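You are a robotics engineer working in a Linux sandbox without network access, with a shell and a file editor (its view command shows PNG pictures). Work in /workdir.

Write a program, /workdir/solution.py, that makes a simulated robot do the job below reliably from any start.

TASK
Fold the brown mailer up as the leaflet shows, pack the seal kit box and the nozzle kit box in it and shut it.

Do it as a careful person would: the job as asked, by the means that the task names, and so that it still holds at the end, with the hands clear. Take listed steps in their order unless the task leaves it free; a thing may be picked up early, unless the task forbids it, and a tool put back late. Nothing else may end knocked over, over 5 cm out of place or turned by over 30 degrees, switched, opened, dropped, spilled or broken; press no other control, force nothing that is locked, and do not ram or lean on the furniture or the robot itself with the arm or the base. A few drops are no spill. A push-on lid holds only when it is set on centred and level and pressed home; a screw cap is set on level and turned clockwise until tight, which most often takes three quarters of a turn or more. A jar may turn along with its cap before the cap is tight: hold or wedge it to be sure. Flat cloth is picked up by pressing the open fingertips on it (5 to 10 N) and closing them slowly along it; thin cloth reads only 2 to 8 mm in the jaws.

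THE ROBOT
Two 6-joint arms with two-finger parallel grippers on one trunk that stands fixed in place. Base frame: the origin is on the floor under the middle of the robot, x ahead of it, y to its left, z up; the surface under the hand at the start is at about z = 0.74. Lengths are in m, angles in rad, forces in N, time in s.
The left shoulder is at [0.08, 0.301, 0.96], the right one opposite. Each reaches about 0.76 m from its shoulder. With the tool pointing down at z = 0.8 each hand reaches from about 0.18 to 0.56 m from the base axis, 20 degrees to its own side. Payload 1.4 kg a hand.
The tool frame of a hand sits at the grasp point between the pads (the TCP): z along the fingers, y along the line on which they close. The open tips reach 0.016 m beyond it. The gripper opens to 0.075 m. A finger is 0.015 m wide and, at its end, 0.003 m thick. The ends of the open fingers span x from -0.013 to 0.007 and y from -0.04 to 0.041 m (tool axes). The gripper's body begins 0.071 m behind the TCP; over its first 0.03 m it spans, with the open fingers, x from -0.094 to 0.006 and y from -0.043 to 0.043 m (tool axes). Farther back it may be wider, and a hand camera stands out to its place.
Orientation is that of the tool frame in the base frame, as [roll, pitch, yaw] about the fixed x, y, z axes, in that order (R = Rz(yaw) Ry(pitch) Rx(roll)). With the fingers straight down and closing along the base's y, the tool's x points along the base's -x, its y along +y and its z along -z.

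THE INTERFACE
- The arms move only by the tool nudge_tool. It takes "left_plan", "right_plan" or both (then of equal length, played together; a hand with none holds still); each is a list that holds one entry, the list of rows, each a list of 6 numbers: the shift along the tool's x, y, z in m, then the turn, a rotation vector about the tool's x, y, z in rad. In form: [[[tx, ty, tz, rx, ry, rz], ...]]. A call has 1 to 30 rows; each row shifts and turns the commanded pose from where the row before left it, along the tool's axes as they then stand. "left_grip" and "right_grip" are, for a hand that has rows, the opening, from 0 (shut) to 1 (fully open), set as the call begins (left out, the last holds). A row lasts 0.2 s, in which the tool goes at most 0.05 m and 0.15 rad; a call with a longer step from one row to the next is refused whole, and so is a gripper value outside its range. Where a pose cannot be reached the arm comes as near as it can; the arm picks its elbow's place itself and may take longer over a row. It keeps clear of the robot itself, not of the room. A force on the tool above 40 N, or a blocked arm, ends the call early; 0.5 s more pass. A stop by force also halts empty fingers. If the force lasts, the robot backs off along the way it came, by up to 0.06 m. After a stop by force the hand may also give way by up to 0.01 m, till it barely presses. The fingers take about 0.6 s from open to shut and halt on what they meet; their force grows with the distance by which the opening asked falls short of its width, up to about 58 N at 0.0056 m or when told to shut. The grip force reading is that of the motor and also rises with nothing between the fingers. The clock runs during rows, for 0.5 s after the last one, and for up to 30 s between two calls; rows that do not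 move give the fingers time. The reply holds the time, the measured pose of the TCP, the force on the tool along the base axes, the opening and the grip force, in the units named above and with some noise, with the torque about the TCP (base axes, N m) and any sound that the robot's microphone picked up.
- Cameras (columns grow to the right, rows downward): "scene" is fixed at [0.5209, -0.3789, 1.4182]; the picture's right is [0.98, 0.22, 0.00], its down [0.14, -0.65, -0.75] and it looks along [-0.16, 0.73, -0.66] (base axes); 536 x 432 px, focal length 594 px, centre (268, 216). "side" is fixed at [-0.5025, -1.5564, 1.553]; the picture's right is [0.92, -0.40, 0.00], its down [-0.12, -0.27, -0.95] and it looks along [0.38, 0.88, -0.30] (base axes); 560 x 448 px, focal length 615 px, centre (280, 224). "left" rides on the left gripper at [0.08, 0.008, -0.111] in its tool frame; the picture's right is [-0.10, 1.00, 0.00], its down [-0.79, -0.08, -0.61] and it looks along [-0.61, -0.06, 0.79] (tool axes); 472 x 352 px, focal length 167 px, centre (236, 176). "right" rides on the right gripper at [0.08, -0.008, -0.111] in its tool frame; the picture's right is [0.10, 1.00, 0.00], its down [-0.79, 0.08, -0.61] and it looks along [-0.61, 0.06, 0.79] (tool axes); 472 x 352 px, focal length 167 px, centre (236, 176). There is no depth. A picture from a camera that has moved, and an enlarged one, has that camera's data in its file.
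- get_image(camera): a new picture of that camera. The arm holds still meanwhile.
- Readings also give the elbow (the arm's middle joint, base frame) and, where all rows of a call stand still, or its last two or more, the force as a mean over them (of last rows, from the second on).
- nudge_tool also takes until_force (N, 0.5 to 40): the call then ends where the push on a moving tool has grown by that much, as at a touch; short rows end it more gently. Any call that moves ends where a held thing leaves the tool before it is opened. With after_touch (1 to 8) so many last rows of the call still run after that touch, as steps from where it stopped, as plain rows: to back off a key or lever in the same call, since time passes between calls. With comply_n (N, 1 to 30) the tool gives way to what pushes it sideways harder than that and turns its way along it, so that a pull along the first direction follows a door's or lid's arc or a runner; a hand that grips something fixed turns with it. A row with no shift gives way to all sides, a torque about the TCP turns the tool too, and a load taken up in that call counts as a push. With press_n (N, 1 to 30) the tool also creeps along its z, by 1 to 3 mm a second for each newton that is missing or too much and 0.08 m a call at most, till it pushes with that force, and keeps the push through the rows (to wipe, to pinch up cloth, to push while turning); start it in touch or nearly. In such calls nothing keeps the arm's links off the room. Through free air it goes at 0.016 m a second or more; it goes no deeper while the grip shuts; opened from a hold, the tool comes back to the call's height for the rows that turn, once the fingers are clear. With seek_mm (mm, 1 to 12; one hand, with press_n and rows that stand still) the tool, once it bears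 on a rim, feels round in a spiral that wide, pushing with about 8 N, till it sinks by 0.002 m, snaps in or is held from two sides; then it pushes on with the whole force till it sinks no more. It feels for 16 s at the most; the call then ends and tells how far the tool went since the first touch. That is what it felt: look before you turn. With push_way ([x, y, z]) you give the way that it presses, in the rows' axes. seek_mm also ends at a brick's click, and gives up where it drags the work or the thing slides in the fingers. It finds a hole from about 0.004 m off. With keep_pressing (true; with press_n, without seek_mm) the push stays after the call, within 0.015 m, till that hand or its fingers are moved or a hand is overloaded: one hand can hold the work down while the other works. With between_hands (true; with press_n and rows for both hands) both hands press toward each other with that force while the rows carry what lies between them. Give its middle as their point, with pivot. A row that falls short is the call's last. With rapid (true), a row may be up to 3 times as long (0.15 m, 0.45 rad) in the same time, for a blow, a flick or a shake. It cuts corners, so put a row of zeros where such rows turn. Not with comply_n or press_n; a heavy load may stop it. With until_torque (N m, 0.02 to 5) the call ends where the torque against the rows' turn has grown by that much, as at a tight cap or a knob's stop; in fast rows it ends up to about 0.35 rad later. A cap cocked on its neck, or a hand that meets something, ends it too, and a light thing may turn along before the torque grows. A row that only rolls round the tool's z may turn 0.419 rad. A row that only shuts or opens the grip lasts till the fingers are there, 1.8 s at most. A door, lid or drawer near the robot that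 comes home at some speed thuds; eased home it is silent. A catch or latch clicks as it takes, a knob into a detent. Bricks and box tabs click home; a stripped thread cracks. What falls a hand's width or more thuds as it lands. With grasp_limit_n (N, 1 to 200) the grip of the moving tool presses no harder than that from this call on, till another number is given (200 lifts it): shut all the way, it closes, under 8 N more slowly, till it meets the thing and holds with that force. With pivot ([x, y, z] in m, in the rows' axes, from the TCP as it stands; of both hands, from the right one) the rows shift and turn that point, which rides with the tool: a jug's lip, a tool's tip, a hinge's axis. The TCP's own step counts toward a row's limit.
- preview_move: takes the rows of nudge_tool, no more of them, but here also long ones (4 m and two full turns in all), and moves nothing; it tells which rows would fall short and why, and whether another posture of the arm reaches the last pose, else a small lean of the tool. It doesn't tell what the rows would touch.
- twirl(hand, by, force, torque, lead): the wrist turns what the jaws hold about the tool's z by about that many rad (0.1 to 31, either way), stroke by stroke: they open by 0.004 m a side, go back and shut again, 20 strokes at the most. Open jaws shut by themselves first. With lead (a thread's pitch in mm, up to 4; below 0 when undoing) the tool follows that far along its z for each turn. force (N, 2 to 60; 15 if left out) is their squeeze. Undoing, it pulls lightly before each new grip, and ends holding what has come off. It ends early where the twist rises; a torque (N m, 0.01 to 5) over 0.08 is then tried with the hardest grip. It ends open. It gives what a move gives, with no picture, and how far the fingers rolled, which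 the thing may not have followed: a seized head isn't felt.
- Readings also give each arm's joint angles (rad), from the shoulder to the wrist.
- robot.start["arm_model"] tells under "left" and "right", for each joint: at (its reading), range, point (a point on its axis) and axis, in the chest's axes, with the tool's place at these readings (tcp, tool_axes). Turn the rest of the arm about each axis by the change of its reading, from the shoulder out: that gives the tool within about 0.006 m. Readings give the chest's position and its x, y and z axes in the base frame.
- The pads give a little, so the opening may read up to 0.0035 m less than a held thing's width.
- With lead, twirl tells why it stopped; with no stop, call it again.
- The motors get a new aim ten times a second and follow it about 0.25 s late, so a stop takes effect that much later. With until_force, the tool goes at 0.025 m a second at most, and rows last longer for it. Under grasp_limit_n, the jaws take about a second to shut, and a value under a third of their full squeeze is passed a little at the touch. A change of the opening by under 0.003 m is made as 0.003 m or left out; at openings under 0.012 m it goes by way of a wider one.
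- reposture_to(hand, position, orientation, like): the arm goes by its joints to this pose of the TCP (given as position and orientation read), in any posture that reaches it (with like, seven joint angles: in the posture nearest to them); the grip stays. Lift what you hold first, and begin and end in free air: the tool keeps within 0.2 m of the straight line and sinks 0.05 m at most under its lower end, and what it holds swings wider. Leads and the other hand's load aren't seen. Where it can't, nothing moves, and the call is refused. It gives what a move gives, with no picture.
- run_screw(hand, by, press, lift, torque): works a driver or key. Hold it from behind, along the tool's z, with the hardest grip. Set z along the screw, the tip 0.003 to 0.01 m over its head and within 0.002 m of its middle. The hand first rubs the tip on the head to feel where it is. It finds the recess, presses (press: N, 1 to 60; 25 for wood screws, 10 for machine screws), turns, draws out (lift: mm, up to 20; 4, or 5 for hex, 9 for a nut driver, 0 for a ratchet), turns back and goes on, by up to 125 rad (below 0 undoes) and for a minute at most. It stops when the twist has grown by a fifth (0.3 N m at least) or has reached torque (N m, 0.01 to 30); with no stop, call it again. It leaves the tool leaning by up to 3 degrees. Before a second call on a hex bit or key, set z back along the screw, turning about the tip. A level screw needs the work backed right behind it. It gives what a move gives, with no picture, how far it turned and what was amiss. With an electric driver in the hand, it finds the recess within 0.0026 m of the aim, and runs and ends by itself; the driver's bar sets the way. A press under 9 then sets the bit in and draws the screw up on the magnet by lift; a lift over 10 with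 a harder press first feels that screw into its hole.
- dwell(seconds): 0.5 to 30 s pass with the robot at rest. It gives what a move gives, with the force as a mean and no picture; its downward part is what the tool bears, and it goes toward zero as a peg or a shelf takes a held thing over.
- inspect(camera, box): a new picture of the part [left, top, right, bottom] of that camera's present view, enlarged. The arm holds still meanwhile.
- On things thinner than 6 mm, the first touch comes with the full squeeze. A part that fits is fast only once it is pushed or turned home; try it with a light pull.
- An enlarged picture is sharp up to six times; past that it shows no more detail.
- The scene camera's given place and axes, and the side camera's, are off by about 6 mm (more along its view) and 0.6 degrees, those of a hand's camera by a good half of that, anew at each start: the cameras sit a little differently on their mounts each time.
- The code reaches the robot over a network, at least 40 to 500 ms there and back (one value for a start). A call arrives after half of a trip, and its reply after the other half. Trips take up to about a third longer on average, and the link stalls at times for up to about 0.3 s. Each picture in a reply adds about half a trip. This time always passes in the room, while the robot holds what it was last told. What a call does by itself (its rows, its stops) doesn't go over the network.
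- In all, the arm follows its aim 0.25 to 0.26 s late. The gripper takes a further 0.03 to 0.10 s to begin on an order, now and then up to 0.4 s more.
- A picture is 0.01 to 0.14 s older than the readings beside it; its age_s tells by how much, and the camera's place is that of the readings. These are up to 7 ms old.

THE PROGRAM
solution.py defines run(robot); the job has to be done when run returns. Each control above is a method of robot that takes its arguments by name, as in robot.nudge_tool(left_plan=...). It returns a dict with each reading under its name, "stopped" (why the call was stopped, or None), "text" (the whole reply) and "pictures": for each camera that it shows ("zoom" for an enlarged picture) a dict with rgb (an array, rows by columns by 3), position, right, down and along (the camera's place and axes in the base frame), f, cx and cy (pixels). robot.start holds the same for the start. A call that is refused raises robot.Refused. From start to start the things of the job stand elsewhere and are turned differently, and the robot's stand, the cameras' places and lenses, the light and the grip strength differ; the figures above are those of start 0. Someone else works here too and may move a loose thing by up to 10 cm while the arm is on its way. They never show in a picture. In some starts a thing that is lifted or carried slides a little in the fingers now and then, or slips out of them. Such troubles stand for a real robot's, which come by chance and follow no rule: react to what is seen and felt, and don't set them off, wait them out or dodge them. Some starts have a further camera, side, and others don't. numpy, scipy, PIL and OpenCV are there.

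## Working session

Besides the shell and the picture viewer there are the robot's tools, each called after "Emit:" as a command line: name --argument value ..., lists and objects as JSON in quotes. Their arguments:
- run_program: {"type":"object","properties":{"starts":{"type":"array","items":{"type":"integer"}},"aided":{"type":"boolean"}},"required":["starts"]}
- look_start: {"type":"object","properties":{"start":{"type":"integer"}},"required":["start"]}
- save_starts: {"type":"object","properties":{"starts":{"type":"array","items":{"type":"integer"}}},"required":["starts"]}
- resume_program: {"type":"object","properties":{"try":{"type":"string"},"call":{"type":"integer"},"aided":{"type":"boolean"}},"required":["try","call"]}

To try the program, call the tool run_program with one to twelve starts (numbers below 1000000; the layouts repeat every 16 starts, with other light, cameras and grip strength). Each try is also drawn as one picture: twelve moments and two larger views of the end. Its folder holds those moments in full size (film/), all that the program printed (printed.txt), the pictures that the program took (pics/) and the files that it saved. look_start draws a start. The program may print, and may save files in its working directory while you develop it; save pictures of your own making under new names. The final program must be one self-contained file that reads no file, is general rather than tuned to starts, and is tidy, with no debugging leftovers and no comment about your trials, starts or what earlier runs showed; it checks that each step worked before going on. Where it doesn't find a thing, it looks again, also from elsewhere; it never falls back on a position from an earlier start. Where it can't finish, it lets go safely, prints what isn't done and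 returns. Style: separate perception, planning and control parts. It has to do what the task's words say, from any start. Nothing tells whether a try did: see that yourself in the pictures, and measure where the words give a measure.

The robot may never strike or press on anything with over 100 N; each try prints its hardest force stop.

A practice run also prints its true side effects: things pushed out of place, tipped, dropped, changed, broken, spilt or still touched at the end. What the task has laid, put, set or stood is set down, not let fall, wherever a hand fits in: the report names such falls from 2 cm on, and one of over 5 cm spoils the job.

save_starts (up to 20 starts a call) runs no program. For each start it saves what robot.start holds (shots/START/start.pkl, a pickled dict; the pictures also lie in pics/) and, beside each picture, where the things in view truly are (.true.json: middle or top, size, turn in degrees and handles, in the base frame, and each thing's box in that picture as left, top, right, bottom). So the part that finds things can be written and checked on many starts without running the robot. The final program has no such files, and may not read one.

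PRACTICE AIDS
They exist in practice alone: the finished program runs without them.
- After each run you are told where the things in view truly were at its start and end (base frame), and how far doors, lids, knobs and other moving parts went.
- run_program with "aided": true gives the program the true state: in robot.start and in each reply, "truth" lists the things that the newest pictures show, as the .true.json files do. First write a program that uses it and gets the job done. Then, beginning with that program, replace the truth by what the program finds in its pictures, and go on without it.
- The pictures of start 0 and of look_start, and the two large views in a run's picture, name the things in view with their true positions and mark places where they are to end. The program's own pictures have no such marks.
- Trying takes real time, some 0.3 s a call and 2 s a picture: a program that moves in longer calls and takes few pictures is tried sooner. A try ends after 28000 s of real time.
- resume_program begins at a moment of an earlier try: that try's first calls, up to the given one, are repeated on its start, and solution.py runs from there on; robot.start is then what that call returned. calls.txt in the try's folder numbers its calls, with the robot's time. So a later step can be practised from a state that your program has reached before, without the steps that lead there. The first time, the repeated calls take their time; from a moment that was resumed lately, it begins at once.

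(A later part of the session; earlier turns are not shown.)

View /workdir/w/a.png

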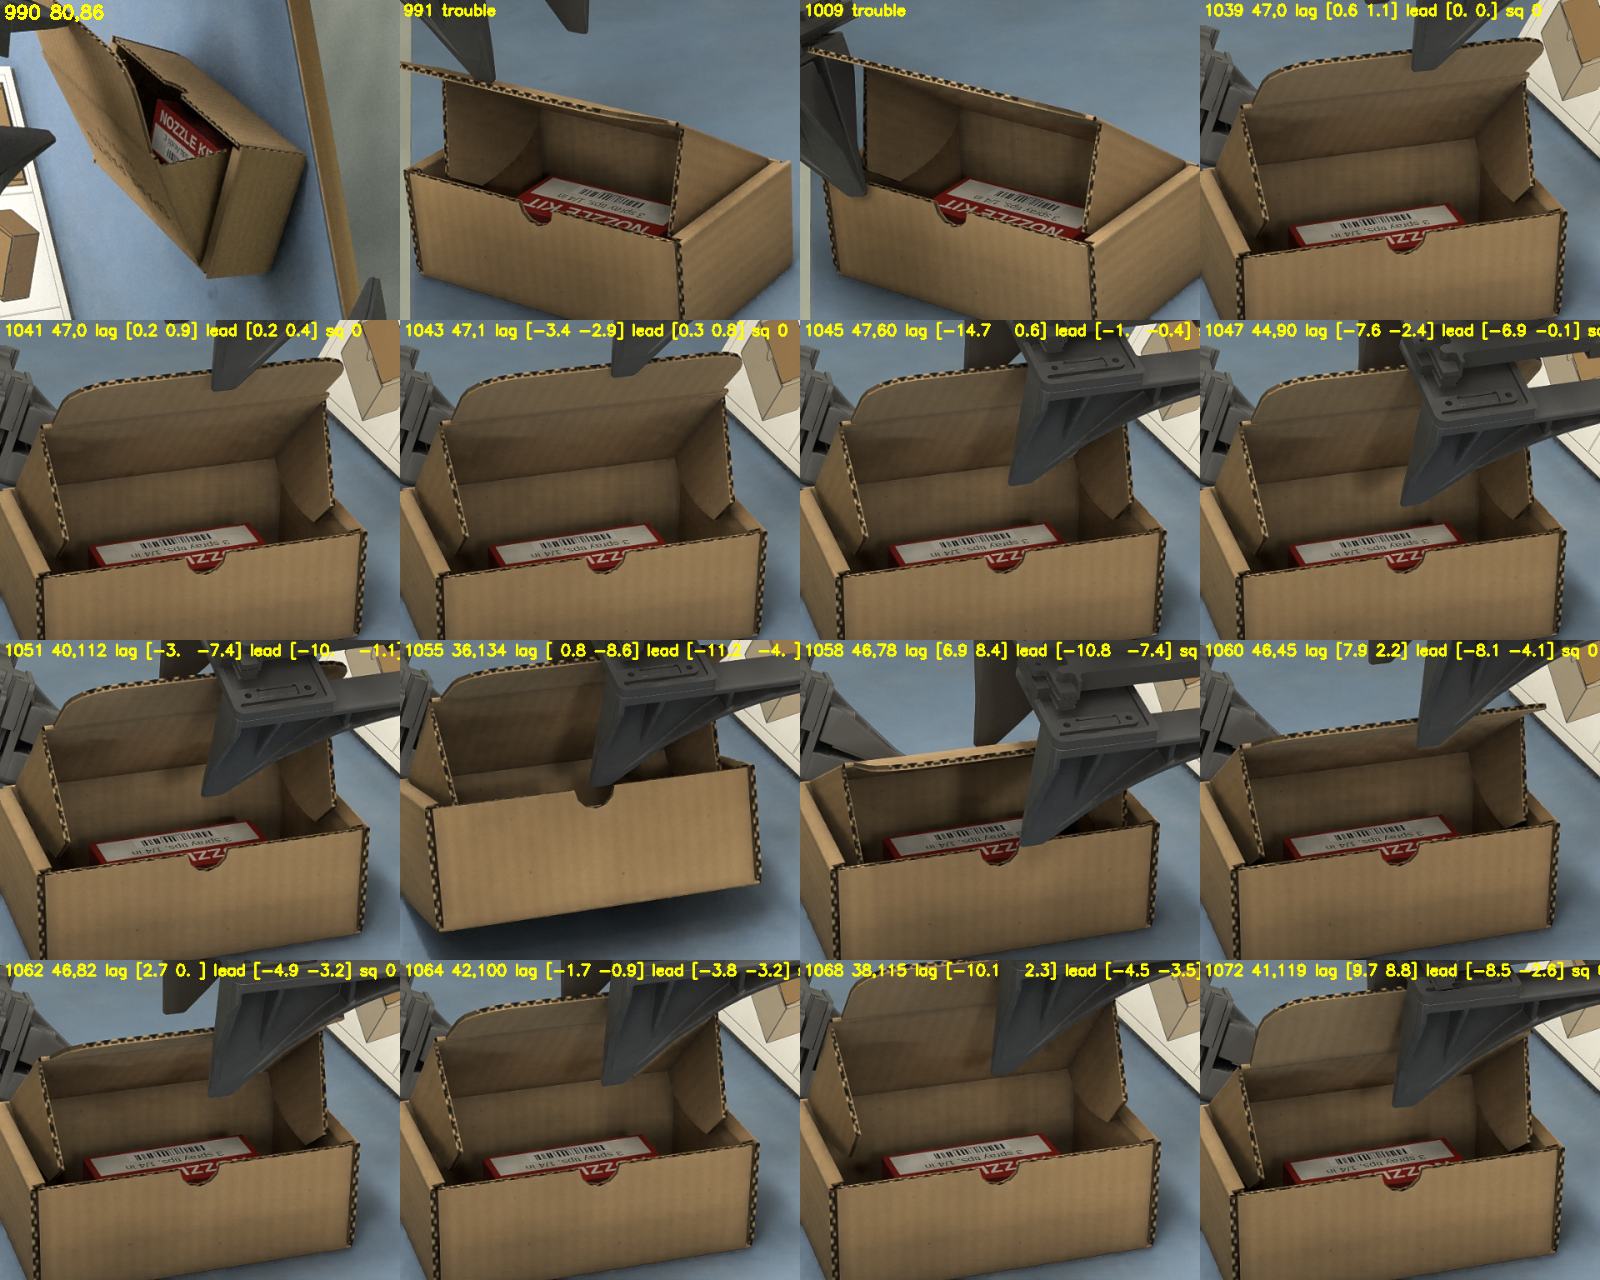

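```bash
cd /workdir && sed -n '1,353p' p/g_strokes.py
```

```text
# ======================================================================================
# Planning: holding and moving the mailer
# ======================================================================================

UPRIGHT = 95        # a wall is stood up a little past the vertical


@lru_cache
def attitudes(most_lean=60):
    """Hand orientations all round, leaning up to so far from straight down, with their leans."""
    rows = [(lean, toward, roll) for lean in np.arange(0, most_lean + 1, 10.0)
            for toward in np.linspace(0, 360, max(1, round(28 * sin(lean))), endpoint=False) for roll in range(0, 360, 15)]
    lean, toward, roll = np.array(rows).T
    return turn(heading(toward + 90), lean) @ turn(Z, roll) @ TOOL_DOWN, lean


def pins(spots, states, most_lean=40):
    """Ways to press on something with the shut fingertips. Each spot is a point, with a cost for pressing there."""
    axes, lean = (values[::2] for values in attitudes(most_lean))
    spot, which = (values.astype(int) for values in grid(range(len(spots)), range(len(axes))))
    spots, axes = vec(*spots)[spot], axes[which]
    corner = -np.clip(axes[:, 2, :3] * 8, -1, 1) * (TIP_HALF_WIDTH, TIP_THICKNESS, 0)
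    tools = pose(spots[:, :3], axes) @ pose(-corner)
    return Strokes(np.repeat(tools[:, None], len(states), 1), 0, states, spots[:, 3] + (lean[which] / 45) ** 2,
                   touched=("floor",) + tuple(f"{side} {name}" for side in SIDES for name in ("outer", "top", "inner")), notes={"at": corner})


def edge_grasps(notes, y, outward):
    """Hand poses that take a panel of the flat blank by its faces, over an edge that runs along x."""
    across = np.multiply.outer(notes["flip"], X)
    inward = np.broadcast_to(-outward * Y, across.shape)
    axes = np.stack([across, np.cross(inward, across), inward], -1)
    return pose(np.multiply.outer(notes["x"], X) + (0, y, BOARD / 2), axes) @ turn(Y, notes["pitch"])


def side_panels(side):
    return tuple(f"{side} {name}" for name in ("outer", "top", "inner", "front ear", "back ear"))


def wall_pinches(states):
    """Ways to hold the mailer still by its front wall, or else by a side wall that is locked.

    The front wall must not lean inward, or the side walls would catch on it.
    """
    def pinches(wall, places, cost, held):
        notes = dict(zip(("x", "flip", "pitch"), grid(places, (1, -1), range(-45, 46, 15))))
        tools = wall @ panel_poses({"front": 90})["front"] @ edge_grasps(notes, 24 - LID_Y, -1)
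        return mostly_clear_of_card(Strokes(np.repeat(tools[:, None], len(states), 1), 28, states, cost + (notes["pitch"] / 45) ** 2, held=held))

    strokes = pinches(PANELS["front"].fold(-2.5), (-58, -45, -28, 28, 45, 58), 0, ("front",))
    for side in (side for side in SIDES if side + " outer" in locked(states[0])):
        strokes += pinches(turn(Z, 90 * SIDES[side]) @ pose((HALF_DEPTH - 84.5) * Y), SIDES[side] * vec(-25, -10, 5), 1.5, side_panels(side))
        strokes.held += side_panels(side)
    return strokes


@dataclass
class Lead(Step):
    """One hand takes the mailer by its raised front wall and leads it through places, given in its present frame."""
    places: np.ndarray
    name = "moving the mailer"

    def states(self):
        return [{**self.angles, "place": place} for place in self.places]

    @property
    def last_bend(self):
        """How the front wall is stood at the end. Until its ears are folded it leans outward, or they would jam on the sides."""
        return 90 if "front" in locked(self.angles) else UPRIGHT if self.angles["left front ear"] > 45 else 71

    def strokes(self):
        notes = dict(zip(("x", "flip", "pitch"), grid((-50, -28, 28, 50), (1, -1), (-30, -15, 0, 15, 30))))
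        states = [{**state, "front": np.clip(state["front"], 80, 90)} for state in self.states()]
        states = [self.angles] * 2 + states + [{**states[-1], "front": self.last_bend}] * 2
        tools = np.stack([panel_poses(state)["front"] @ edge_grasps(notes, 24 - LID_Y, -1) for state in states], 1)
        tools[:, [0, -1]] = tools[:, [0, -1]] @ pose(-40 * Z)
        return Strokes(tools, 26, states, (notes["pitch"] / 35) ** 2 + (notes["x"] / 100) ** 2, held=("front",), notes=notes)

    def outcome(self):
        return {"front": np.clip(self.last_bend, 78, 87)}


class Shove(Lead):
    """While no wall stands, the fingertips press on the floor panel and slide the blank along without turning it."""

    def strokes(self):
        states = self.states()
        states = states[:1] + states + states[-1:]
        strokes = pins([(x, 35, BOARD, abs(x) / 100) for x in (0, -50, 50)], states)
        strokes.tools = np.array([state["place"] for state in states]) @ strokes.tools
        strokes.tools[:, [0, -1]] = pose(20 * Z) @ strokes.tools[:, [0, -1]]
        return strokes

    def outcome(self):
        return {}


@dataclass
class Rock(Lead):
    """The mailer is tipped onto one side, which bends that side's crease against the table, so a finger fits under it."""
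    side: str
    places: np.ndarray = field(init=False)
    TILTS = np.array([0, 1, 2, 3, 4, 3, 2, 1, 0]) * 13.5

    def __post_init__(self):
        edge = vec(SIDES[self.side] * OUTER_X, 0, 0)
        self.name = f"raising the {self.side} side wall"
        self.places = pose(edge + np.outer(np.minimum(self.TILTS / 5, 3), Z)) @ turn(Y, SIDES[self.side] * self.TILTS) @ pose(-edge)

    def states(self):
        return [{**state, self.side + " outer": max(tilt, state[self.side + " outer"])} for state, tilt in zip(super().states(), self.TILTS)]

    def outcome(self):
        return {"front": 87, self.side + " outer": 15}

    def done(self, scene):
        return scene.angles[self.side + " outer"] > 8


# ======================================================================================
# Planning: the strokes that fold the card
# ======================================================================================

def sprung_back(bend):
    """The angle at which a crease comes to rest after being held at this one."""
    return .65 * max(bend - 12, 0)


@dataclass
class Roll(Step):
    """One hand raises a flap: a finger pins the card behind the crease while the other carries the edge round.

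    The hand leans over and back several times, and takes the edge higher up on its finger each time.
    """
    flap: str
    length: float           # from the crease to the edge that is pushed
    spots: tuple            # places along the crease
    END, PRESS = 140, 22

    @property
    def name(self):
        return f"raising the {self.flap} flap"

    @property
    def rest(self):
        return max(self.angles[self.flap], 0)

    def raised(self, angle):
        return replace(self, angles={**self.angles, self.flap: angle})

    @property
    def behind(self):
        """How far behind the crease the card is pinned."""
        return min(FULL_OPENING - 4.5 - self.length * cos(max(self.rest - 12, 0)), 20)

    def carried(self, lean):
        """The angle to which the flap is carried if its edge does not slide on the finger."""
        return min(self.END, lean + np.degrees(np.arcsin(min(1, sin(self.rest) + self.behind / self.length * sin(lean)))))

    def opening(self, lean, angle):
        return max(self.behind * cos(lean) + self.length * cos(angle - lean), BOARD)

    def tool(self, notes, lean, opening, height=0.0):
        """The hand's pose, and the point of it that pins the card."""
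        panel = PANELS[self.flap]
        spot, flip, pitch = (np.asarray(notes[name]) for name in ("spot", "flip", "pitch"))
        across = np.multiply.outer(flip, panel.axis)
        upright = pose(axes=np.stack([across, np.cross(-Z, across), np.broadcast_to(-Z, across.shape)], -1))
        pin = np.stack([TIP_HALF_WIDTH * np.sign(pitch), -np.sign(upright[..., :3, 1] @ panel.out) * opening / 2, 0 * flip], -1)
        on_card = panel.pivot - self.behind * panel.out + np.multiply.outer(spot, np.abs(panel.axis)) + (BOARD / 2 + height) * Z
        return pose(on_card) @ turn(panel.axis, lean) @ upright @ turn(Y, -pitch) @ pose(-pin), pin

    def leaning(self, lean):
        notes = dict(zip(("spot", "flip", "pitch", "lean"), grid(self.spots, (1, -1), np.arange(-40, 46, 5), [lean])))
        rest, end = sprung_back(self.END), lean + 88
        last = self.raised(rest / 2)
        stations = [(self, 0, FULL_OPENING, 30, self.rest), (self, -3, FULL_OPENING, 0, self.rest),
                    (self, lean, self.opening(lean, lean), 0, lean), (last, 0, FULL_OPENING, 0, last.rest),
                    (last, lean, last.opening(lean, end), 0, end), (last, lean / 2, FULL_OPENING, 5, rest)]
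        return Strokes(np.stack([station[0].tool(notes, *station[1:4])[0] for station in stations], 1),
                       [station[2] for station in stations], [self.raised(station[4]).angles for station in stations],
                       (notes["pitch"] / 35) ** 2 + (52 - lean) / 7, held=(PANELS[self.flap].parent, self.flap), notes=notes, press=self.PRESS)

    @cached_property
    def options(self):
        return clear_of_card(self.leaning(51)) + clear_of_card(self.leaning(45)) + clear_of_card(self.leaning(39)), None

    def outcome(self):
        return {self.flap: sprung_back(self.END)}

    def done(self, scene):
        return max(scene.angles[self.flap], scene.angles["back"] if self.flap == "tuck" else 0) > 58


@dataclass
class Hoist(Step):
    """One hand takes the raised tuck flap, draws the lid and the back wall up by it and bows the wall over."""
    name = "raising the back wall"
    DEPTH = 30
    FARTHEST = 8            # the station at which the crease is left to set

    def stations(self, lean):
        """Angles of back wall, lid and tuck flap, and the force across the lid."""
        way = [(self.angles["back"], 0, lean, 0), (15, 6, lean, 1), (35, 7, lean, 1.2), (55, 7, lean, 1.3), (75, 7, lean / 2, 1.4),
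               (95, 6, 0, 1.6), (114, 5, 5, 1.8), (130, 5, 15, 1.9), (146, 5, 28, 2), (115, 2, 12, .8), (88, 0, 0, 0)]
        return [(back, lid, 90 + lean - back - lid, force) for back, lid, lean, force in way]

    def state(self, station):
        return {**self.angles, **dict(zip(("back", "lid", "tuck"), station))}

    def tool(self, notes, station):
        return panel_poses(self.state(station))["tuck"] @ edge_grasps(notes, TUCK_END - self.DEPTH, 1)

    @staticmethod
    def force(station):
        return apply(turn(X, station[0] + station[1]), (0, .5, station[3]))

    def leaning(self, lean):
        notes = dict(zip(("x", "flip", "pitch"), grid((-30, 0, 30), (1, -1), (-30, -15, 0, 15, 30))))
        notes["lean"] = np.full(len(notes["x"]), float(lean))
        stations = self.stations(lean)
        stations = stations[:1] + stations + stations[-1:]
        tools = np.stack([self.tool(notes, station) for station in stations], 1)
        tools[:, [0, -1]] = tools[:, [0, -1]] @ pose(-(self.DEPTH + 10) * Z)
        return Strokes(tools, [56, 56] + [BOARD] * (len(stations) - 3) + [30], [self.state(station) for station in stations],
                       (notes["pitch"] / 30) ** 2 + (notes["x"] / 40) ** 2 + (lean / 30) ** 2, held=("tuck",), notes=notes)

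    def strokes(self):
        return self.leaning(0) + self.leaning(12) + self.leaning(-10)

    def holds(self, states):
        return pins([(s * x, y, BOARD, (x - 130) / 20 - y / 100) for s in (1, -1) for x in (130, 138) for y in (-32, -18)], states[6:10])

    def outcome(self):
        return {"back": 82, "lid": 0, "tuck": 0}

    def done(self, scene):
        return scene.angles["back"] > 58


def crease_moment(flap, angle, rest):
    """What it takes to hold a crease at this angle, in N mm."""
    panel = PANELS[flap]
    length = np.ptp(panel.outline[np.abs((panel.outline - panel.hinge) @ panel.outward) < 2] @ panel.axis[:2])
    return .022 * length * max(0, angle - max(rest, sprung_back(angle)))


def shank(pad, back):
    """Points along the edges of the lower part of the fingers; pad and back scale a finger's thickness along y."""
    return np.vstack([along_edges([(x0, y * TIP_THICKNESS, 0), (x1, y * 7.5, -31), (x2, y * 16, -63)], 3.5, False)
                      for x0, x1, x2 in ((6.3, 6.3, 6.3), (-6, -31, -63)) for y in (pad, back)])


def from_behind(flap, place, axes, spot, points, gap=0.0):
    """Poses with these axes at which the points just touch the outer face of a panel, their origin behind `spot`."""
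    axes = pose(axes=inverse(place) @ axes)
    points = points @ axes[..., :3, :3].swapaxes(-1, -2)
    depth = np.where(PANELS[flap].covers(points[..., :2] + spot[..., None, :]), points[..., 2], 0).max(-1)
    return place @ pose(np.concatenate([spot, -(depth + gap)[..., None]], -1), axes)


@dataclass
class Sweep(Step):
    """The shut fingers push a flap round its crease from behind while the other hand holds the card down.

    Each kind of flap has its `spots`, the points of the flat blank at which the fingertips may push.
    """
    flap: str
    END, BEYOND, PRESS = 140, 10, 0         # the bend that is planned for, how far past it the hand aims, the last push

    @property
    def name(self):
        return f"folding the {self.flap}"

    @property
    def side(self):
        return SIDES[self.flap.split()[0]]

    def state(self, angle):
        return {**self.angles, self.flap: angle}

    def axes(self, notes, angle):
        crease = panel_poses(self.angles)[self.flap][:3, :3] @ PANELS[self.flap].axis
        return turn(crease, notes["follow"] * (angle - self.angles[self.flap])) @ notes["axes"]

    def tool(self, notes, angle, gap=0.0):
        return from_behind(self.flap, panel_poses(self.state(angle))[self.flap], self.axes(notes, angle), notes["spot"], shank(1, -1), gap)

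    def normal(self, angle):
        return panel_poses(self.state(angle))[self.flap][:3, 2]

    def force(self, notes, angle):
        panel = PANELS[self.flap]
        lever = (notes["spot"] - panel.hinge) @ panel.outward
        return crease_moment(self.flap, angle, self.angles[self.flap]) / lever * self.normal(angle)

    def strokes(self):
        (axes, _), spots = attitudes(), vec(*self.spots())
        which, spot, follow = grid(range(len(axes)), range(len(spots)), (0, .2, .4, .6))
        notes = {"axes": axes[which.astype(int)], "spot": spots[spot.astype(int)], "follow": follow}
        stations = [(self.angles[self.flap], 8)] + [(angle, 0) for angle in np.linspace(self.angles[self.flap], self.END, 5)]
        tips_lead = np.all([self.axes(notes, angle)[:, :3, 2] @ self.normal(angle) > sin(np.interp(angle, (0, 110), (-25, 12)))
                            for angle, _ in stations], 0)
        notes = {name: values[tips_lead] for name, values in notes.items()}
        tools = np.stack([self.tool(notes, *station) for station in stations], 1)
        return Strokes(tools, 0, [self.state(angle) for angle, _ in stations],
                       (1 + tools[:, :, 2, 2]).mean(1) + .2 * spot[tips_lead] + .5 * notes["follow"], held=(self.flap,), notes=notes)

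    def outcome(self):
        return {self.flap: 88}

    def done(self, scene):
        return scene.angles[self.flap] > 76


class Crease(Sweep):
    """The front or back wall is pressed far over, so that it will stay upright."""
    END, BEYOND, PRESS, SHOWS = 148, 0, 18, False

    @property
    def name(self):
        return f"creasing the {self.flap} wall"

    def spots(self):
        return [(x, 104 * PANELS[self.flap].outward[1]) for x in (60, -60, 25, -25)]

    def holds(self, states):
        return pins([(x, y, BOARD, 0) for x in (-140, -130, 130, 140) for y in (-32, -18, 0, 18, 32)], states[1::2])


class Ear(Sweep):
    PINNED = 14

    def spots(self):
        return [(122 * self.side, y * PANELS[PANELS[self.flap].parent].outward[1]) for y in (63, 70)]

    def holds(self, states):
        return pins([(-self.side * x, y, BOARD, x / 200) for x in (35, 55, 70) for y in (-20, -5, 10)], states[1::2])


class Wing(Sweep):
    BEYOND, PINNED = 16, 8

    def spots(self):
        return [(119 * self.side, 156), (122 * self.side, 166)]

    def holds(self, states):
        return wall_pinches(states[1::2])

    def done(self, scene):
        return scene.angles[self.flap] > 82
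```

```bash
cd /workdir && sed -n '571,794p' p/g_strokes.py
```

```text
class Shut(Step):
    """The fingertips hold the lid down until its crease has given up enough of its spring for the lid to stay."""
    name = "pressing the lid home"
    PRESS, SECONDS, SLOPE = 12, 20, Tuck.SLOPE

    def strokes(self):
        states = [self.angles] + [self.angles | SHUT]
        strokes = pins([(x, -22, WALL_HEIGHT + BOARD, abs(x) / 50) for x in (0, -25, 25)], states)
        strokes.tools[:, 0] = pose((14 + 74 * cos(self.angles["lid"])) * Z) @ strokes.tools[:, 0]
        return replace(strokes, held=("lid",))

    def outcome(self):
        return SHUT

    def done(self, scene):
        return scene.angles["lid"] > 86


# ======================================================================================
# Planning: packing
# ======================================================================================

@dataclass
class Pack(Step):
    """One hand takes a kit box across its width and lays it in the middle of the mailer, `level` above its floor."""
    kit: Kit
    level: float

    @property
    def name(self):
        return f"packing the {self.kit.name}"

    def strokes(self):
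        """The way down into the mailer and out again. The notes hold each grasp, in the frame of the box."""
        flip, pitch, about = grid((0, 180), range(-50, 51, 5), (0, 180))
        grasps = pose(np.multiply.outer(5 + TIP_HALF_WIDTH * np.abs(sin(pitch)), Z)) @ turn(Z, flip) @ TOOL_DOWN @ turn(Y, pitch)
        placed, width = pose((0, -3, BOARD + self.level), turn(Z, about)) @ grasps, self.kit.size[1]
        over = pose((0, -np.clip(9 + 1.5 * self.angles["lid"], 9, 18), 80 - self.level)) @ placed
        yielded = {**self.angles, "lid": min(self.angles["lid"], 2)}        # the hand may bend the lid back a little
        return Strokes(np.stack([over, placed, placed, over], 1), (width, width, width + 8, width + 8), [self.angles, yielded, yielded, self.angles],
                       (pitch / 35) ** 2, touched=("floor",), notes={"grasp": grasps})

    def taking(self, scene):
        """The candidates, each begun with the way down onto the box where it lies."""
        strokes = self.options[0]
        taken = inverse(scene.mailer) @ self.kit.place @ strokes.notes["grasp"]
        return replace(strokes, tools=np.concatenate([np.stack([pose(45 * Z) @ taken, taken], 1), strokes.tools], 1),
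                       openings=np.r_[FULL_OPENING, FULL_OPENING, strokes.openings[0]], states=[self.angles] * 2 + strokes.states)

    def takers(self, scene):
        """For each hand, the candidates with a grasp that it can make if the mailer is not in the way."""
        strokes, scene = self.taking(scene), scene.without(self.kit)
        down = replace(strokes, tools=strokes.tools[:, :2], openings=FULL_OPENING, notes={"number": np.arange(len(strokes))})
        kept = {hand: clear_of_room(within_reach(down, hand, scene.mailer), hand, scene) for hand in HANDS}
        return {hand: replace(self.options[0][some.notes["number"]], cost=some.cost) for hand, some in kept.items()}

    def rate(self, places, scene):
        return np.min([rough_cost(strokes, hand, places, scene.ground) for hand, strokes in self.takers(scene).items()], 0)

    def choose(self, scene):
        strokes = self.taking(scene)
        strokes = strokes.keep(card_room(replace(strokes, states=strokes.states[:2]), 0), 4, 12, 3)
        return cheapest(Choice(hand, feasible(strokes, hand, scene.without(self.kit))[:1]) for hand in HANDS)

    def done(self, scene):
        return self.kit not in scene.kits


@dataclass
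class Drag(Step):
    """The fingertips press on a kit box that cannot be taken where it lies, and draw it to a better place."""
    kit: Kit
    OVERHANG = 14

    @property
    def name(self):
        return f"drawing the {self.kit.name} nearer"

    def strokes(self):
        return pins([(0, 0, 300, 0)], [self.angles] * 2)

    def rate(self, places, scene):
        return np.zeros(len(places))

    def shifts(self, scene):
        """Shifts along a clear way to a place within easy reach and with room round it, the best first."""
        x, y = grid(*[range(-300, 301, 20)] * 2)
        shifts, ground = np.c_[x, y, 0 * x], scene.without(self.kit).ground.with_blocks(blocks(scene.points()))
        rim = apply(self.kit.place, along_edges(self.kit.corners[[0, 2, 6, 4]], 15))
        ways = rim + np.linspace(0, 1, 12)[:, None, None] * shifts[:, None, None]
        room = np.minimum(ground.at(ground.room, ways), ground.at(ground.support, ways)).min(-1)
        reach = np.min([np.linalg.norm((place_of(self.kit.place) + shifts - SHOULDER[hand])[:, :2], axis=1) for hand in HANDS], 0)
        cost = np.hypot(x, y) / 200 + np.maximum(np.abs(reach - 390) - 90, 0) / 25 + np.maximum(70 - room[:, -1], 0) / 20
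        cost[(room.min(1) < min(room[0, 0], 20)) | (np.hypot(x, y) < 30)] = np.inf
        order, sector = np.argsort(cost), np.c_[np.degrees(np.arctan2(y, x)) // 20, np.hypot(x, y) > 110]
        firsts = order[np.sort(np.unique(sector[order], axis=0, return_index=True)[1])]
        return [(shifts[number], cost[number]) for number in firsts[:14] if np.isfinite(cost[number])]

    def presses(self):
        """Fingertips on the top of the box, or leaning fingers, which would slide there, over an edge. The notes hold the way out over it."""
        place, (length, width, height), states = self.kit.place, self.kit.size, [self.angles] * 6
        presses = pins([(*apply(place, (x, 0, height)), abs(x) / 10) for x in (0, -12, 12)], states, 30)
        presses.notes["out"] = np.zeros((len(presses), 3))
        for out in (X, -X, Y, -Y):
            spots = [(*apply(place, (out / 2 + share * np.cross(Z, out) + Z) * (length, width, height)), .5 + 3 * abs(share)) for share in (-.25, 0, .25)]
            hooks = pins(spots, states, 70)
            hooks.notes["out"] = np.tile(place[:3, :3] @ out, (len(hooks), 1))
            hooks = replace(hooks, tools=hooks.tools @ pose(self.OVERHANG * Z))
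            presses += hooks[(hooks.tools[:, 0, :3, 2] @ place[:3, :3] @ out > .5) & (hooks.tools[:, 0, 2, 0] < .05)]
        presses.notes["kit"] = np.tile(place_of(place), (len(presses), 1))
        return presses[np.max([joint_margin(solve(hand, presses.tools[:, 0])) for hand in HANDS], 0) > .08]

    def choose(self, scene):
        presses, best = self.presses(), None
        for shift, cost in self.shifts(scene):
            some = presses[presses.notes["out"] @ unit(shift) <= -.8 * np.linalg.norm(presses.notes["out"], axis=1)]
            some = some[some.cost + cost < (best.cost if best else np.inf)].thinned(600)
            way = np.array([25 * Z, 0 * Z, shift / 3, shift * 2 / 3, shift, shift + 25 * Z])
            strokes = clear_of_card(replace(some, tools=inverse(scene.mailer) @ pose(way) @ some.tools, cost=some.cost + cost))
            best = cheapest([best] + [Choice(hand, feasible(strokes, hand, scene.without(self.kit))[:1]) for hand in HANDS])
        return best

    def done(self, scene):
        takers = Pack(self.kit, 0, angles=scene.angles).takers(scene) if self.kit in scene.kits else None
        return not takers or any(((strokes.cost < 3) & (strokes.notes["grasp"][:, 2, 2] < -cos(22))).any() for strokes in takers.values())


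# ======================================================================================
# Planning: where the mailer lies for each stage of the work
# ======================================================================================

PLACES = on_table(*grid(range(260, 521, 20), range(-280, 381, 20), range(-180, 180, 10)))


def has_handle(scene):
    return scene.angles["front"] > 45


def open_places(scene):
    """The places to which the mailer may be moved as it is."""
    x, y = grid(*[range(-200, 201, 20)] * 2)
    return PLACES if has_handle(scene) else pose(np.c_[x, y, 0 * x]) @ scene.mailer


def crowding(places, states, ground, arriving=True):
    """How tight these places are for the card in these shapes: 0 with room to spare, over 1 where it does not fit."""
    points = np.vstack([card_points(state) for state in states])
    points = points[np.unique(np.floor(points / 16), axis=0, return_index=True)[1]]
    low, high = points[points[:, 2] < 45], points[points[:, 2] >= 45]
    low = low[np.unique(np.floor(low[:, :2] / 16), axis=0, return_index=True)[1]]
    pressed, lacks = low[(np.abs(low[:, 0]) < TOP_X) & (low[:, 1] > -HALF_DEPTH) & (low[:, 2] < 2)], []
    for some in np.array_split(places, len(places) // 1000 + 1):
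        lying, raised = apply(some, low), apply(some, np.vstack([high, 45 * Z]))
        lacks.append(np.max([arriving * (45 - ground.at(ground.room, lying).min(1)) / 30,
                             arriving * (-5 - ground.at(ground.support, lying).min(1)) / 60,
                             (25 - ground.at(ground.support, apply(some, pressed)).min(1)) / (25 if arriving else 45),
                             (15 - ground.clearance(raised)) / 15, (20 - above_trunk(raised)) / 20], 0))
    return np.maximum(np.concatenate(lacks), 0)


def slide(start, goal, count):
    """Evenly spaced places on the straight way between places on the table."""
    t = np.linspace(0, 1, count)
    x, y = (start[..., k, 3, None] + t * (goal - start)[..., k, 3, None] for k in (0, 1))
    return on_table(x, y, yaw_of(start)[..., None] + t * wrap(yaw_of(goal) - yaw_of(start))[..., None])


def find_slide(scene, goal):
    """Places along a way on which the mailer can be slid to a goal, straight or with one bend; None if there is none."""
    start, shape, bends = scene.mailer, [scene.angles], open_places(scene)
    bends = bends[np.argsort(carry_length(start, bends) + carry_length(bends, goal))[:3000]]
    bends = np.concatenate([slide(start, goal, 3)[1:2], bends[crowding(bends, shape, scene.ground) < 1][::6]])
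    ways = np.concatenate([slide(start, bends, 8), slide(bends, goal, 8)[:, 1:]], 1)
    tightest = crowding(ways.reshape(-1, 4, 4), shape, scene.ground).reshape(len(ways), -1)
    worst, least = tightest.max(1), tightest[0, [0, -1]].max()
    cost = (carry_length(start, bends) + carry_length(bends, goal)) / 150 + 3 * np.maximum(worst, max(least, .4)) ** 2
    cost[1:] += .3
    return ways[cost.argmin()] if worst[cost.argmin()] <= max(1.15, least + .2) else None


def in_turn(steps, angles):
    """The steps, each planned for the shape that those before it leave."""
    planned = []
    for step in steps:
        planned.append(replace(step, angles=angles))
        angles = {**angles, **planned[-1].outcome()}
    return planned


def find_place(steps, scene, stay=True):
    """The best place within the mailer's reach at which all of these planned steps can be made, if there is one.

    The mailer never arrives exactly, so a place is the better the more ways it leaves for each step.
    """
    places = open_places(scene)
    places = np.concatenate([scene.mailer[None], places[carry_length(scene.mailer, places) > 25]])
    states = [state for step in steps for state in step.options[0].states[1::2]]
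    tight = np.r_[crowding(places[:1], states, scene.ground, has_handle(scene)), crowding(places[1:], states, scene.ground)]
    base = np.where(tight < 1, 2 * tight ** 2 + 1.5 + carry_length(scene.mailer, places) / 200, np.inf)
    base[0] = min(2 * tight[0] ** 2, 5 if has_handle(scene) else 2) if stay and tight[0] < 1.5 else np.inf
    rough = base.copy()
    for step in sorted(steps, key=lambda step: len(step.options[0])):
        alive = np.flatnonzero(np.isfinite(rough))
        rough[alive] += step.rate(places[alive], scene) if len(alive) else 0
    best, least, bar, order, shunned = None, np.inf, np.inf, list(steps), np.zeros(len(places))
    for count in range(60):
        number = (rough + shunned).argmin()
        if rough[number] + shunned[number] >= bar or count > 20 and best is not None:
            break
        cost, there = base[number], replace(scene, mailer=places[number])
        for step in list(order):
            choice = step.choose(there)
            cost += choice.cost + 6 / choice.among if choice else np.inf
            if cost >= least:
                order.sort(key=lambda other: other is not step)
                break
        if cost < least and (number == 0 or find_slide(scene, places[number]) is not None):
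            best, least, bar = places[number], cost, (cost + rough[number]) / 2
        shunned += np.exp(-(carry_length(places[number], places) / 45) ** 2)
        shunned[number] = np.inf
    log('   places', (tight < 1).sum(), np.isfinite(rough).sum(), 'tried', count, 'rough', rough.min(), 'best', least, order[0].name)  #D
    return best
```

```bash
cd /workdir && sed -n '1,200p' p/i_hands.py
```

```text
class Hands:
    """Makes the strokes that have been planned. Each begins with the hand at its first station."""
    SETTING_TIME = 10       # a crease that is held bent for so long springs back less

    def __init__(self, arms, eyes, scene):
        self.arms, self.eyes, self.scene = arms, eyes, scene
        self.lookouts = {}

    def router(self, hand, avoid=None):
        other = self.arms.points(OTHER[hand])
        return Router(hand, FULL_OPENING, self.scene, [np.vstack(both) for both in zip(other, avoid)] if avoid else other)

    def park(self, hand, avoid=None, slope=Step.SLOPE):
        """Takes a hand out of the way, to where its camera sees the mailer. `avoid` is where the other arm is to go."""
        arms, router = self.arms, self.router(hand, avoid)
        place, tool = self.lookouts.get((hand, slope), (None, None))
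        if place is None or carry_length(place, self.scene.mailer) > 45 or router.clearance(solve(hand, tool[None]))[0] < 20:
            tool = lookout(hand, arms.models[hand].mount, router, self.scene.points(), place_of(self.eyes.scene_camera), slope)
            self.lookouts[hand, slope] = self.scene.mailer, tool
        if max(apart(arms.last[hand].tool, tool)) > 3:
            arms.travel(hand, tool, arms.opening(hand), self.scene)

    def park_both(self, slope=Step.SLOPE):
        """Parks both hands as far as it can. The one may have to wait for the other."""
        for hand in sorted(HANDS, key=lambda hand: -self.arms.tool(hand)[2, 3]) * 2:
            with suppress(Trouble):
                self.park(hand, slope=slope)

    def clear_for(self, hand, strokes):
        """Parks the other hand clear of a stroke, and of the card as the stroke moves it."""
        card = apply(self.scene.mailer, np.vstack([card_points(state)[::12] for state in strokes.states]))
        on_hand, *others = (points[::3] for points in swept_points(strokes, hand, self.scene.mailer))
        self.park(OTHER[hand], (np.vstack([on_hand, card]), *others))

    def approach(self, hand, strokes):
        self.arms.travel(hand, self.scene.mailer @ strokes.tools[0, 0], strokes.openings[0, 0], self.scene)

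    @staticmethod
    def poised(hold, tool):
        """Where a holding hand comes from and goes back to."""
        return pose(10 * Z) @ tool if "at" in hold.notes else tool @ pose(-40 * Z)

    def approach_hold(self, hand, hold):
        self.arms.travel(hand, self.poised(hold, self.scene.mailer @ hold.tools[0, 0]), hold.openings[0, 0], self.scene)

    def hold(self, hand, hold):
        """Presses the card down with the fingertips, or takes it by a wall."""
        arms, tool = self.arms, self.scene.mailer @ hold.tools[0, 0]
        if "at" in hold.notes:
            arms.move({hand: [Way(tool, at=hold.notes["at"][0]), Way(tool, -hold.press * Z, hold.notes["at"][0])]}, step=5)
        else:
            arms.move({hand: [Way(tool)]})
            self.pinch(hand, "the wall")
            arms.move({hand: [Way(tool, -hold.press * Z)]})

    def release(self, hand, hold):
        arms, tool = self.arms, self.scene.mailer @ hold.tools[0, 0]
        arms.move({hand: [Way(tool)]}, rest=1)
        if "at" not in hold.notes:
            arms.grip(hand, hold.openings[0, 0])
        arms.move({hand: [Way(self.poised(hold, tool))]})

    def pinch(self, hand, what, force=40):
        self.arms.grip(hand, 0, force, rest=5)
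        if self.arms.opening(hand) < .8:
            raise Trouble(f"{what} is not in the {hand} hand")

    def let_go(self):
        """Stops pressing and holding, and draws each hand that is near the card back and up."""
        arms = self.arms
        for hand in HANDS:
            with suppress(Trouble):
                arms.move({hand: [Way(arms.tool(hand))]}, rest=3)
            if arms.grips[hand] < arms.opening(hand) - .8:
                with suppress(Trouble):
                    arms.grip(hand, min(arms.opening(hand) + 18, FULL_OPENING))
        for hand in sorted(HANDS, key=lambda hand: -arms.tool(hand)[2, 3]):
            tools = arms.tool(hand) @ pose(np.outer(range(0, 71, 10), -Z))
            tools = np.concatenate([tools, pose(np.outer(np.arange(0, TABLE_Z + 140 - tools[-1, 2, 3], 10), Z)) @ tools[-1]])
            q = solve(hand, tools)
            gaps = np.minimum(arm_gap(arm_parts(hand, q, FULL_OPENING), arms.points(OTHER[hand])), 1000 * (joint_margin(q) - .04))
            count = np.argmin(np.r_[gaps >= min(gaps[0], 10) - 3, False])
            if np.linalg.norm(self.scene.points() - place_of(tools[0]), axis=1).min() < 80:
                with suppress(Trouble):
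                    arms.move({hand: [Way(tool) for tool in tools[:count]]}, step=11)

    def roll(self, roll, choice, squeeze=9):
        arms, mailer, hand, notes, press = self.arms, self.scene.mailer, choice.hand, choice.notes, roll.PRESS

        def way(lean, opening, height=0.0, force=press, pull=0.0):
            tool, pin = roll.tool(notes, lean, opening, height)
            return Way(mailer @ tool, -force * Z - pull * mailer[:3, :3] @ PANELS[roll.flap].out, pin)

        arms.move({hand: [way(-3.5, FULL_OPENING, 12, 0)]})
        for _ in range(6):
            flat = roll.rest < 8
            leans = (-3.5, 0, 3, 6, 10, 18, 26, 34) if flat else np.linspace(0, notes["lean"], 7)
            arms.move({hand: [way(leans[0], FULL_OPENING, force=0), way(leans[0], FULL_OPENING)]}, step=5)
            ways = [way(lean, roll.opening(lean, roll.carried(lean)) - 3, pull=3) for lean in leans]
            arms.move({hand: ways[:1]}, rest=5, openings={hand: roll.length - 15 if flat else 0}, grasp_limit_n=squeeze)
            w0 = arms.opening(hand)  #D
            arms.move({hand: ways[1:]}, swing=2.5 if flat else 4.5, rest=1)
            self.note(f'rest {roll.rest:.0f} w0 {w0:.1f} w {arms.opening(hand):.1f}')  #D
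            bend = roll.carried(leans[-1]) if arms.opening(hand) > roll.length - 12.5 or not flat else 0
            if bend - leans[-1] > 40:
                arms.move({hand: [way(notes["lean"], BOARD, force=.7 * press)]}, step=10, rest=2, grasp_limit_n=2 * squeeze)
                bend = roll.END if arms.opening(hand) < 20 else bend
            if bend >= roll.END:
                arms.wait(self.SETTING_TIME)
            arms.move({hand: [way(leans[-1] * .9, FULL_OPENING, 0, press / 2)]}, step=15, rest=1, openings={hand: FULL_OPENING},
                      grasp_limit_n=200)
            arms.move({hand: [way(leans[-1] * .6, FULL_OPENING, 0, 4), way(leans[-1] * .3, FULL_OPENING, 6, 0)]})
            if bend >= roll.END:
                return
            if not bend:
                break
            roll = roll.raised(max(roll.rest, .85 * sprung_back(bend)))
        raise Trouble(f"the {roll.flap} flap did not come up")

    def hoist(self, hoist, choice):
        arms, mailer, hand, notes = self.arms, self.scene.mailer, choice.hand, choice.notes
        ways = [Way(mailer @ hoist.tool(notes, station), mailer[:3, :3] @ hoist.force(station), (TUCK_END - TUCK_Y - hoist.DEPTH) * Z)
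                for station in hoist.stations(notes["lean"])]
        arms.move({hand: ways[:1]})
        self.pinch(hand, "the tuck flap", 200)
        arms.move({hand: ways[1:hoist.FARTHEST + 1]}, step=10, swing=5, rest=2)
        self.note('farthest')  #D
        arms.wait(self.SETTING_TIME)
        arms.move({hand: ways[hoist.FARTHEST + 1:]}, step=10, swing=5, rest=1)
        self.leave(choice)

    def leave(self, choice):
        """Opens the hand and takes it to the last station."""
        self.arms.grip(choice.hand, choice.stroke.openings[0, -1])
        self.arms.move({choice.hand: [Way(self.scene.mailer @ choice.stroke.tools[0, -1])]})

    def sweep(self, sweep, choice):
        arms, mailer, hand, notes = self.arms, self.scene.mailer, choice.hand, choice.notes

        def way(angle, gap=0.0):
            return Way(mailer @ sweep.tool(notes, angle, gap), mailer[:3, :3] @ sweep.force(notes, angle))

        arms.move({hand: [way(angle) for angle in np.linspace(sweep.angles[sweep.flap], sweep.END + sweep.BEYOND, 13)]}, step=5)
        if sweep.PRESS:
            down = unit(mailer[:3, :3] @ sweep.normal(sweep.END) - 3 * Z)
            arms.move({hand: [Way(way(sweep.END + 8).tool, sweep.PRESS * down)]}, rest=4)
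            arms.move({hand: [Way(way(sweep.END).tool, .6 * sweep.PRESS * down)]})
        arms.wait(self.SETTING_TIME)
        self.note('held')  #D
        back = np.linspace(sweep.END, sprung_back(sweep.END), 4)
        arms.move({hand: [Way(way(angle).tool) for angle in back] + [Way(way(back[-1], 8).tool)]}, step=5)

    def lead(self, lead, choice):
        arms, hand, (_, grip, *way, upright, _) = self.arms, choice.hand, self.scene.mailer @ choice.stroke.tools[0]
        arms.move({hand: [Way(grip)]})
        self.pinch(hand, "the front wall", 200)
        for part in np.array_split(way, 2):
            arms.move({hand: [Way(tool) for tool in part]}, step=10, swing=4, rest=3)
            self.note('part')  #D
        arms.move({hand: [Way(upright, -3 * Z)]}, swing=4, rest=4, grasp_limit_n=8)      # a wall that has slid in the fingers slides back
        self.note('eased')  #D
        arms.move({hand: [Way(upright)]})
        self.leave(choice)
        self.scene.mailer = self.scene.mailer @ lead.places[-1]

    def stand(self, _, choice):
        arms, hand, (_, grip, half, upright, _) = self.arms, choice.hand, self.scene.mailer @ choice.stroke.tools[0]
        arms.move({hand: [Way(grip)]})
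        self.pinch(hand, "the ear")
        arms.move({hand: [Way(tool, -4 * Z) for tool in (grip, half, upright)]}, swing=4, rest=5)
        self.note('upright')  #D
        arms.move({hand: [Way(upright)]})
        self.leave(choice)

    def wrap(self, wrap, choice):
        arms, mailer, hand, notes = self.arms, self.scene.mailer, choice.hand, choice.notes
        lead, other = np.zeros(3), OTHER[hand]
        arms.move({hand: [Way(mailer @ choice.stroke.tools[0, 1])]})
        for station in wrap.stations():
            tool, opening = wrap.tool(notes, station)
            arms.move({hand: [Way(mailer @ pose(lead) @ tool, mailer[:3, :3] @ wrap.force(station))]}, step=9, rest=int(station[1] > 100),
                      openings={hand: opening}, grasp_limit_n=200)
            if opening > 0:
                lead = np.clip(lead + (0, .4, .6) * place_of(tool - inverse(mailer) @ arms.tool(hand)), -25, 25)
            if station[1] in (55, 120, 160): self.note(f'{station[1]} lead {lead[1:]}')  #D
        arms.grip(hand, 0, 25)
        self.note('pinched')  #D
        self.scene.angles.update(wrap.state(wrap.stations()[-1]))
        for _ in range(3):
            if not arms.clicks:
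                self.pinch_again(hand, mailer @ pose(wrap.HIGHER * Z) @ tool)
            if not arms.clicks:
                self.release(other, choice.hold)
                self.park(other)
                self.lock(wrap, hand)
                self.approach_hold(other, choice.hold)
                self.hold(other, choice.hold)
        arms.move({hand: [Way(arms.tool(hand))]}, rest=3, openings={hand: 38}, grasp_limit_n=200)
        self.note('opened')  #D
        arms.move({hand: [Way(arms.last[hand].tool @ pose(-85 * Z))]})
```

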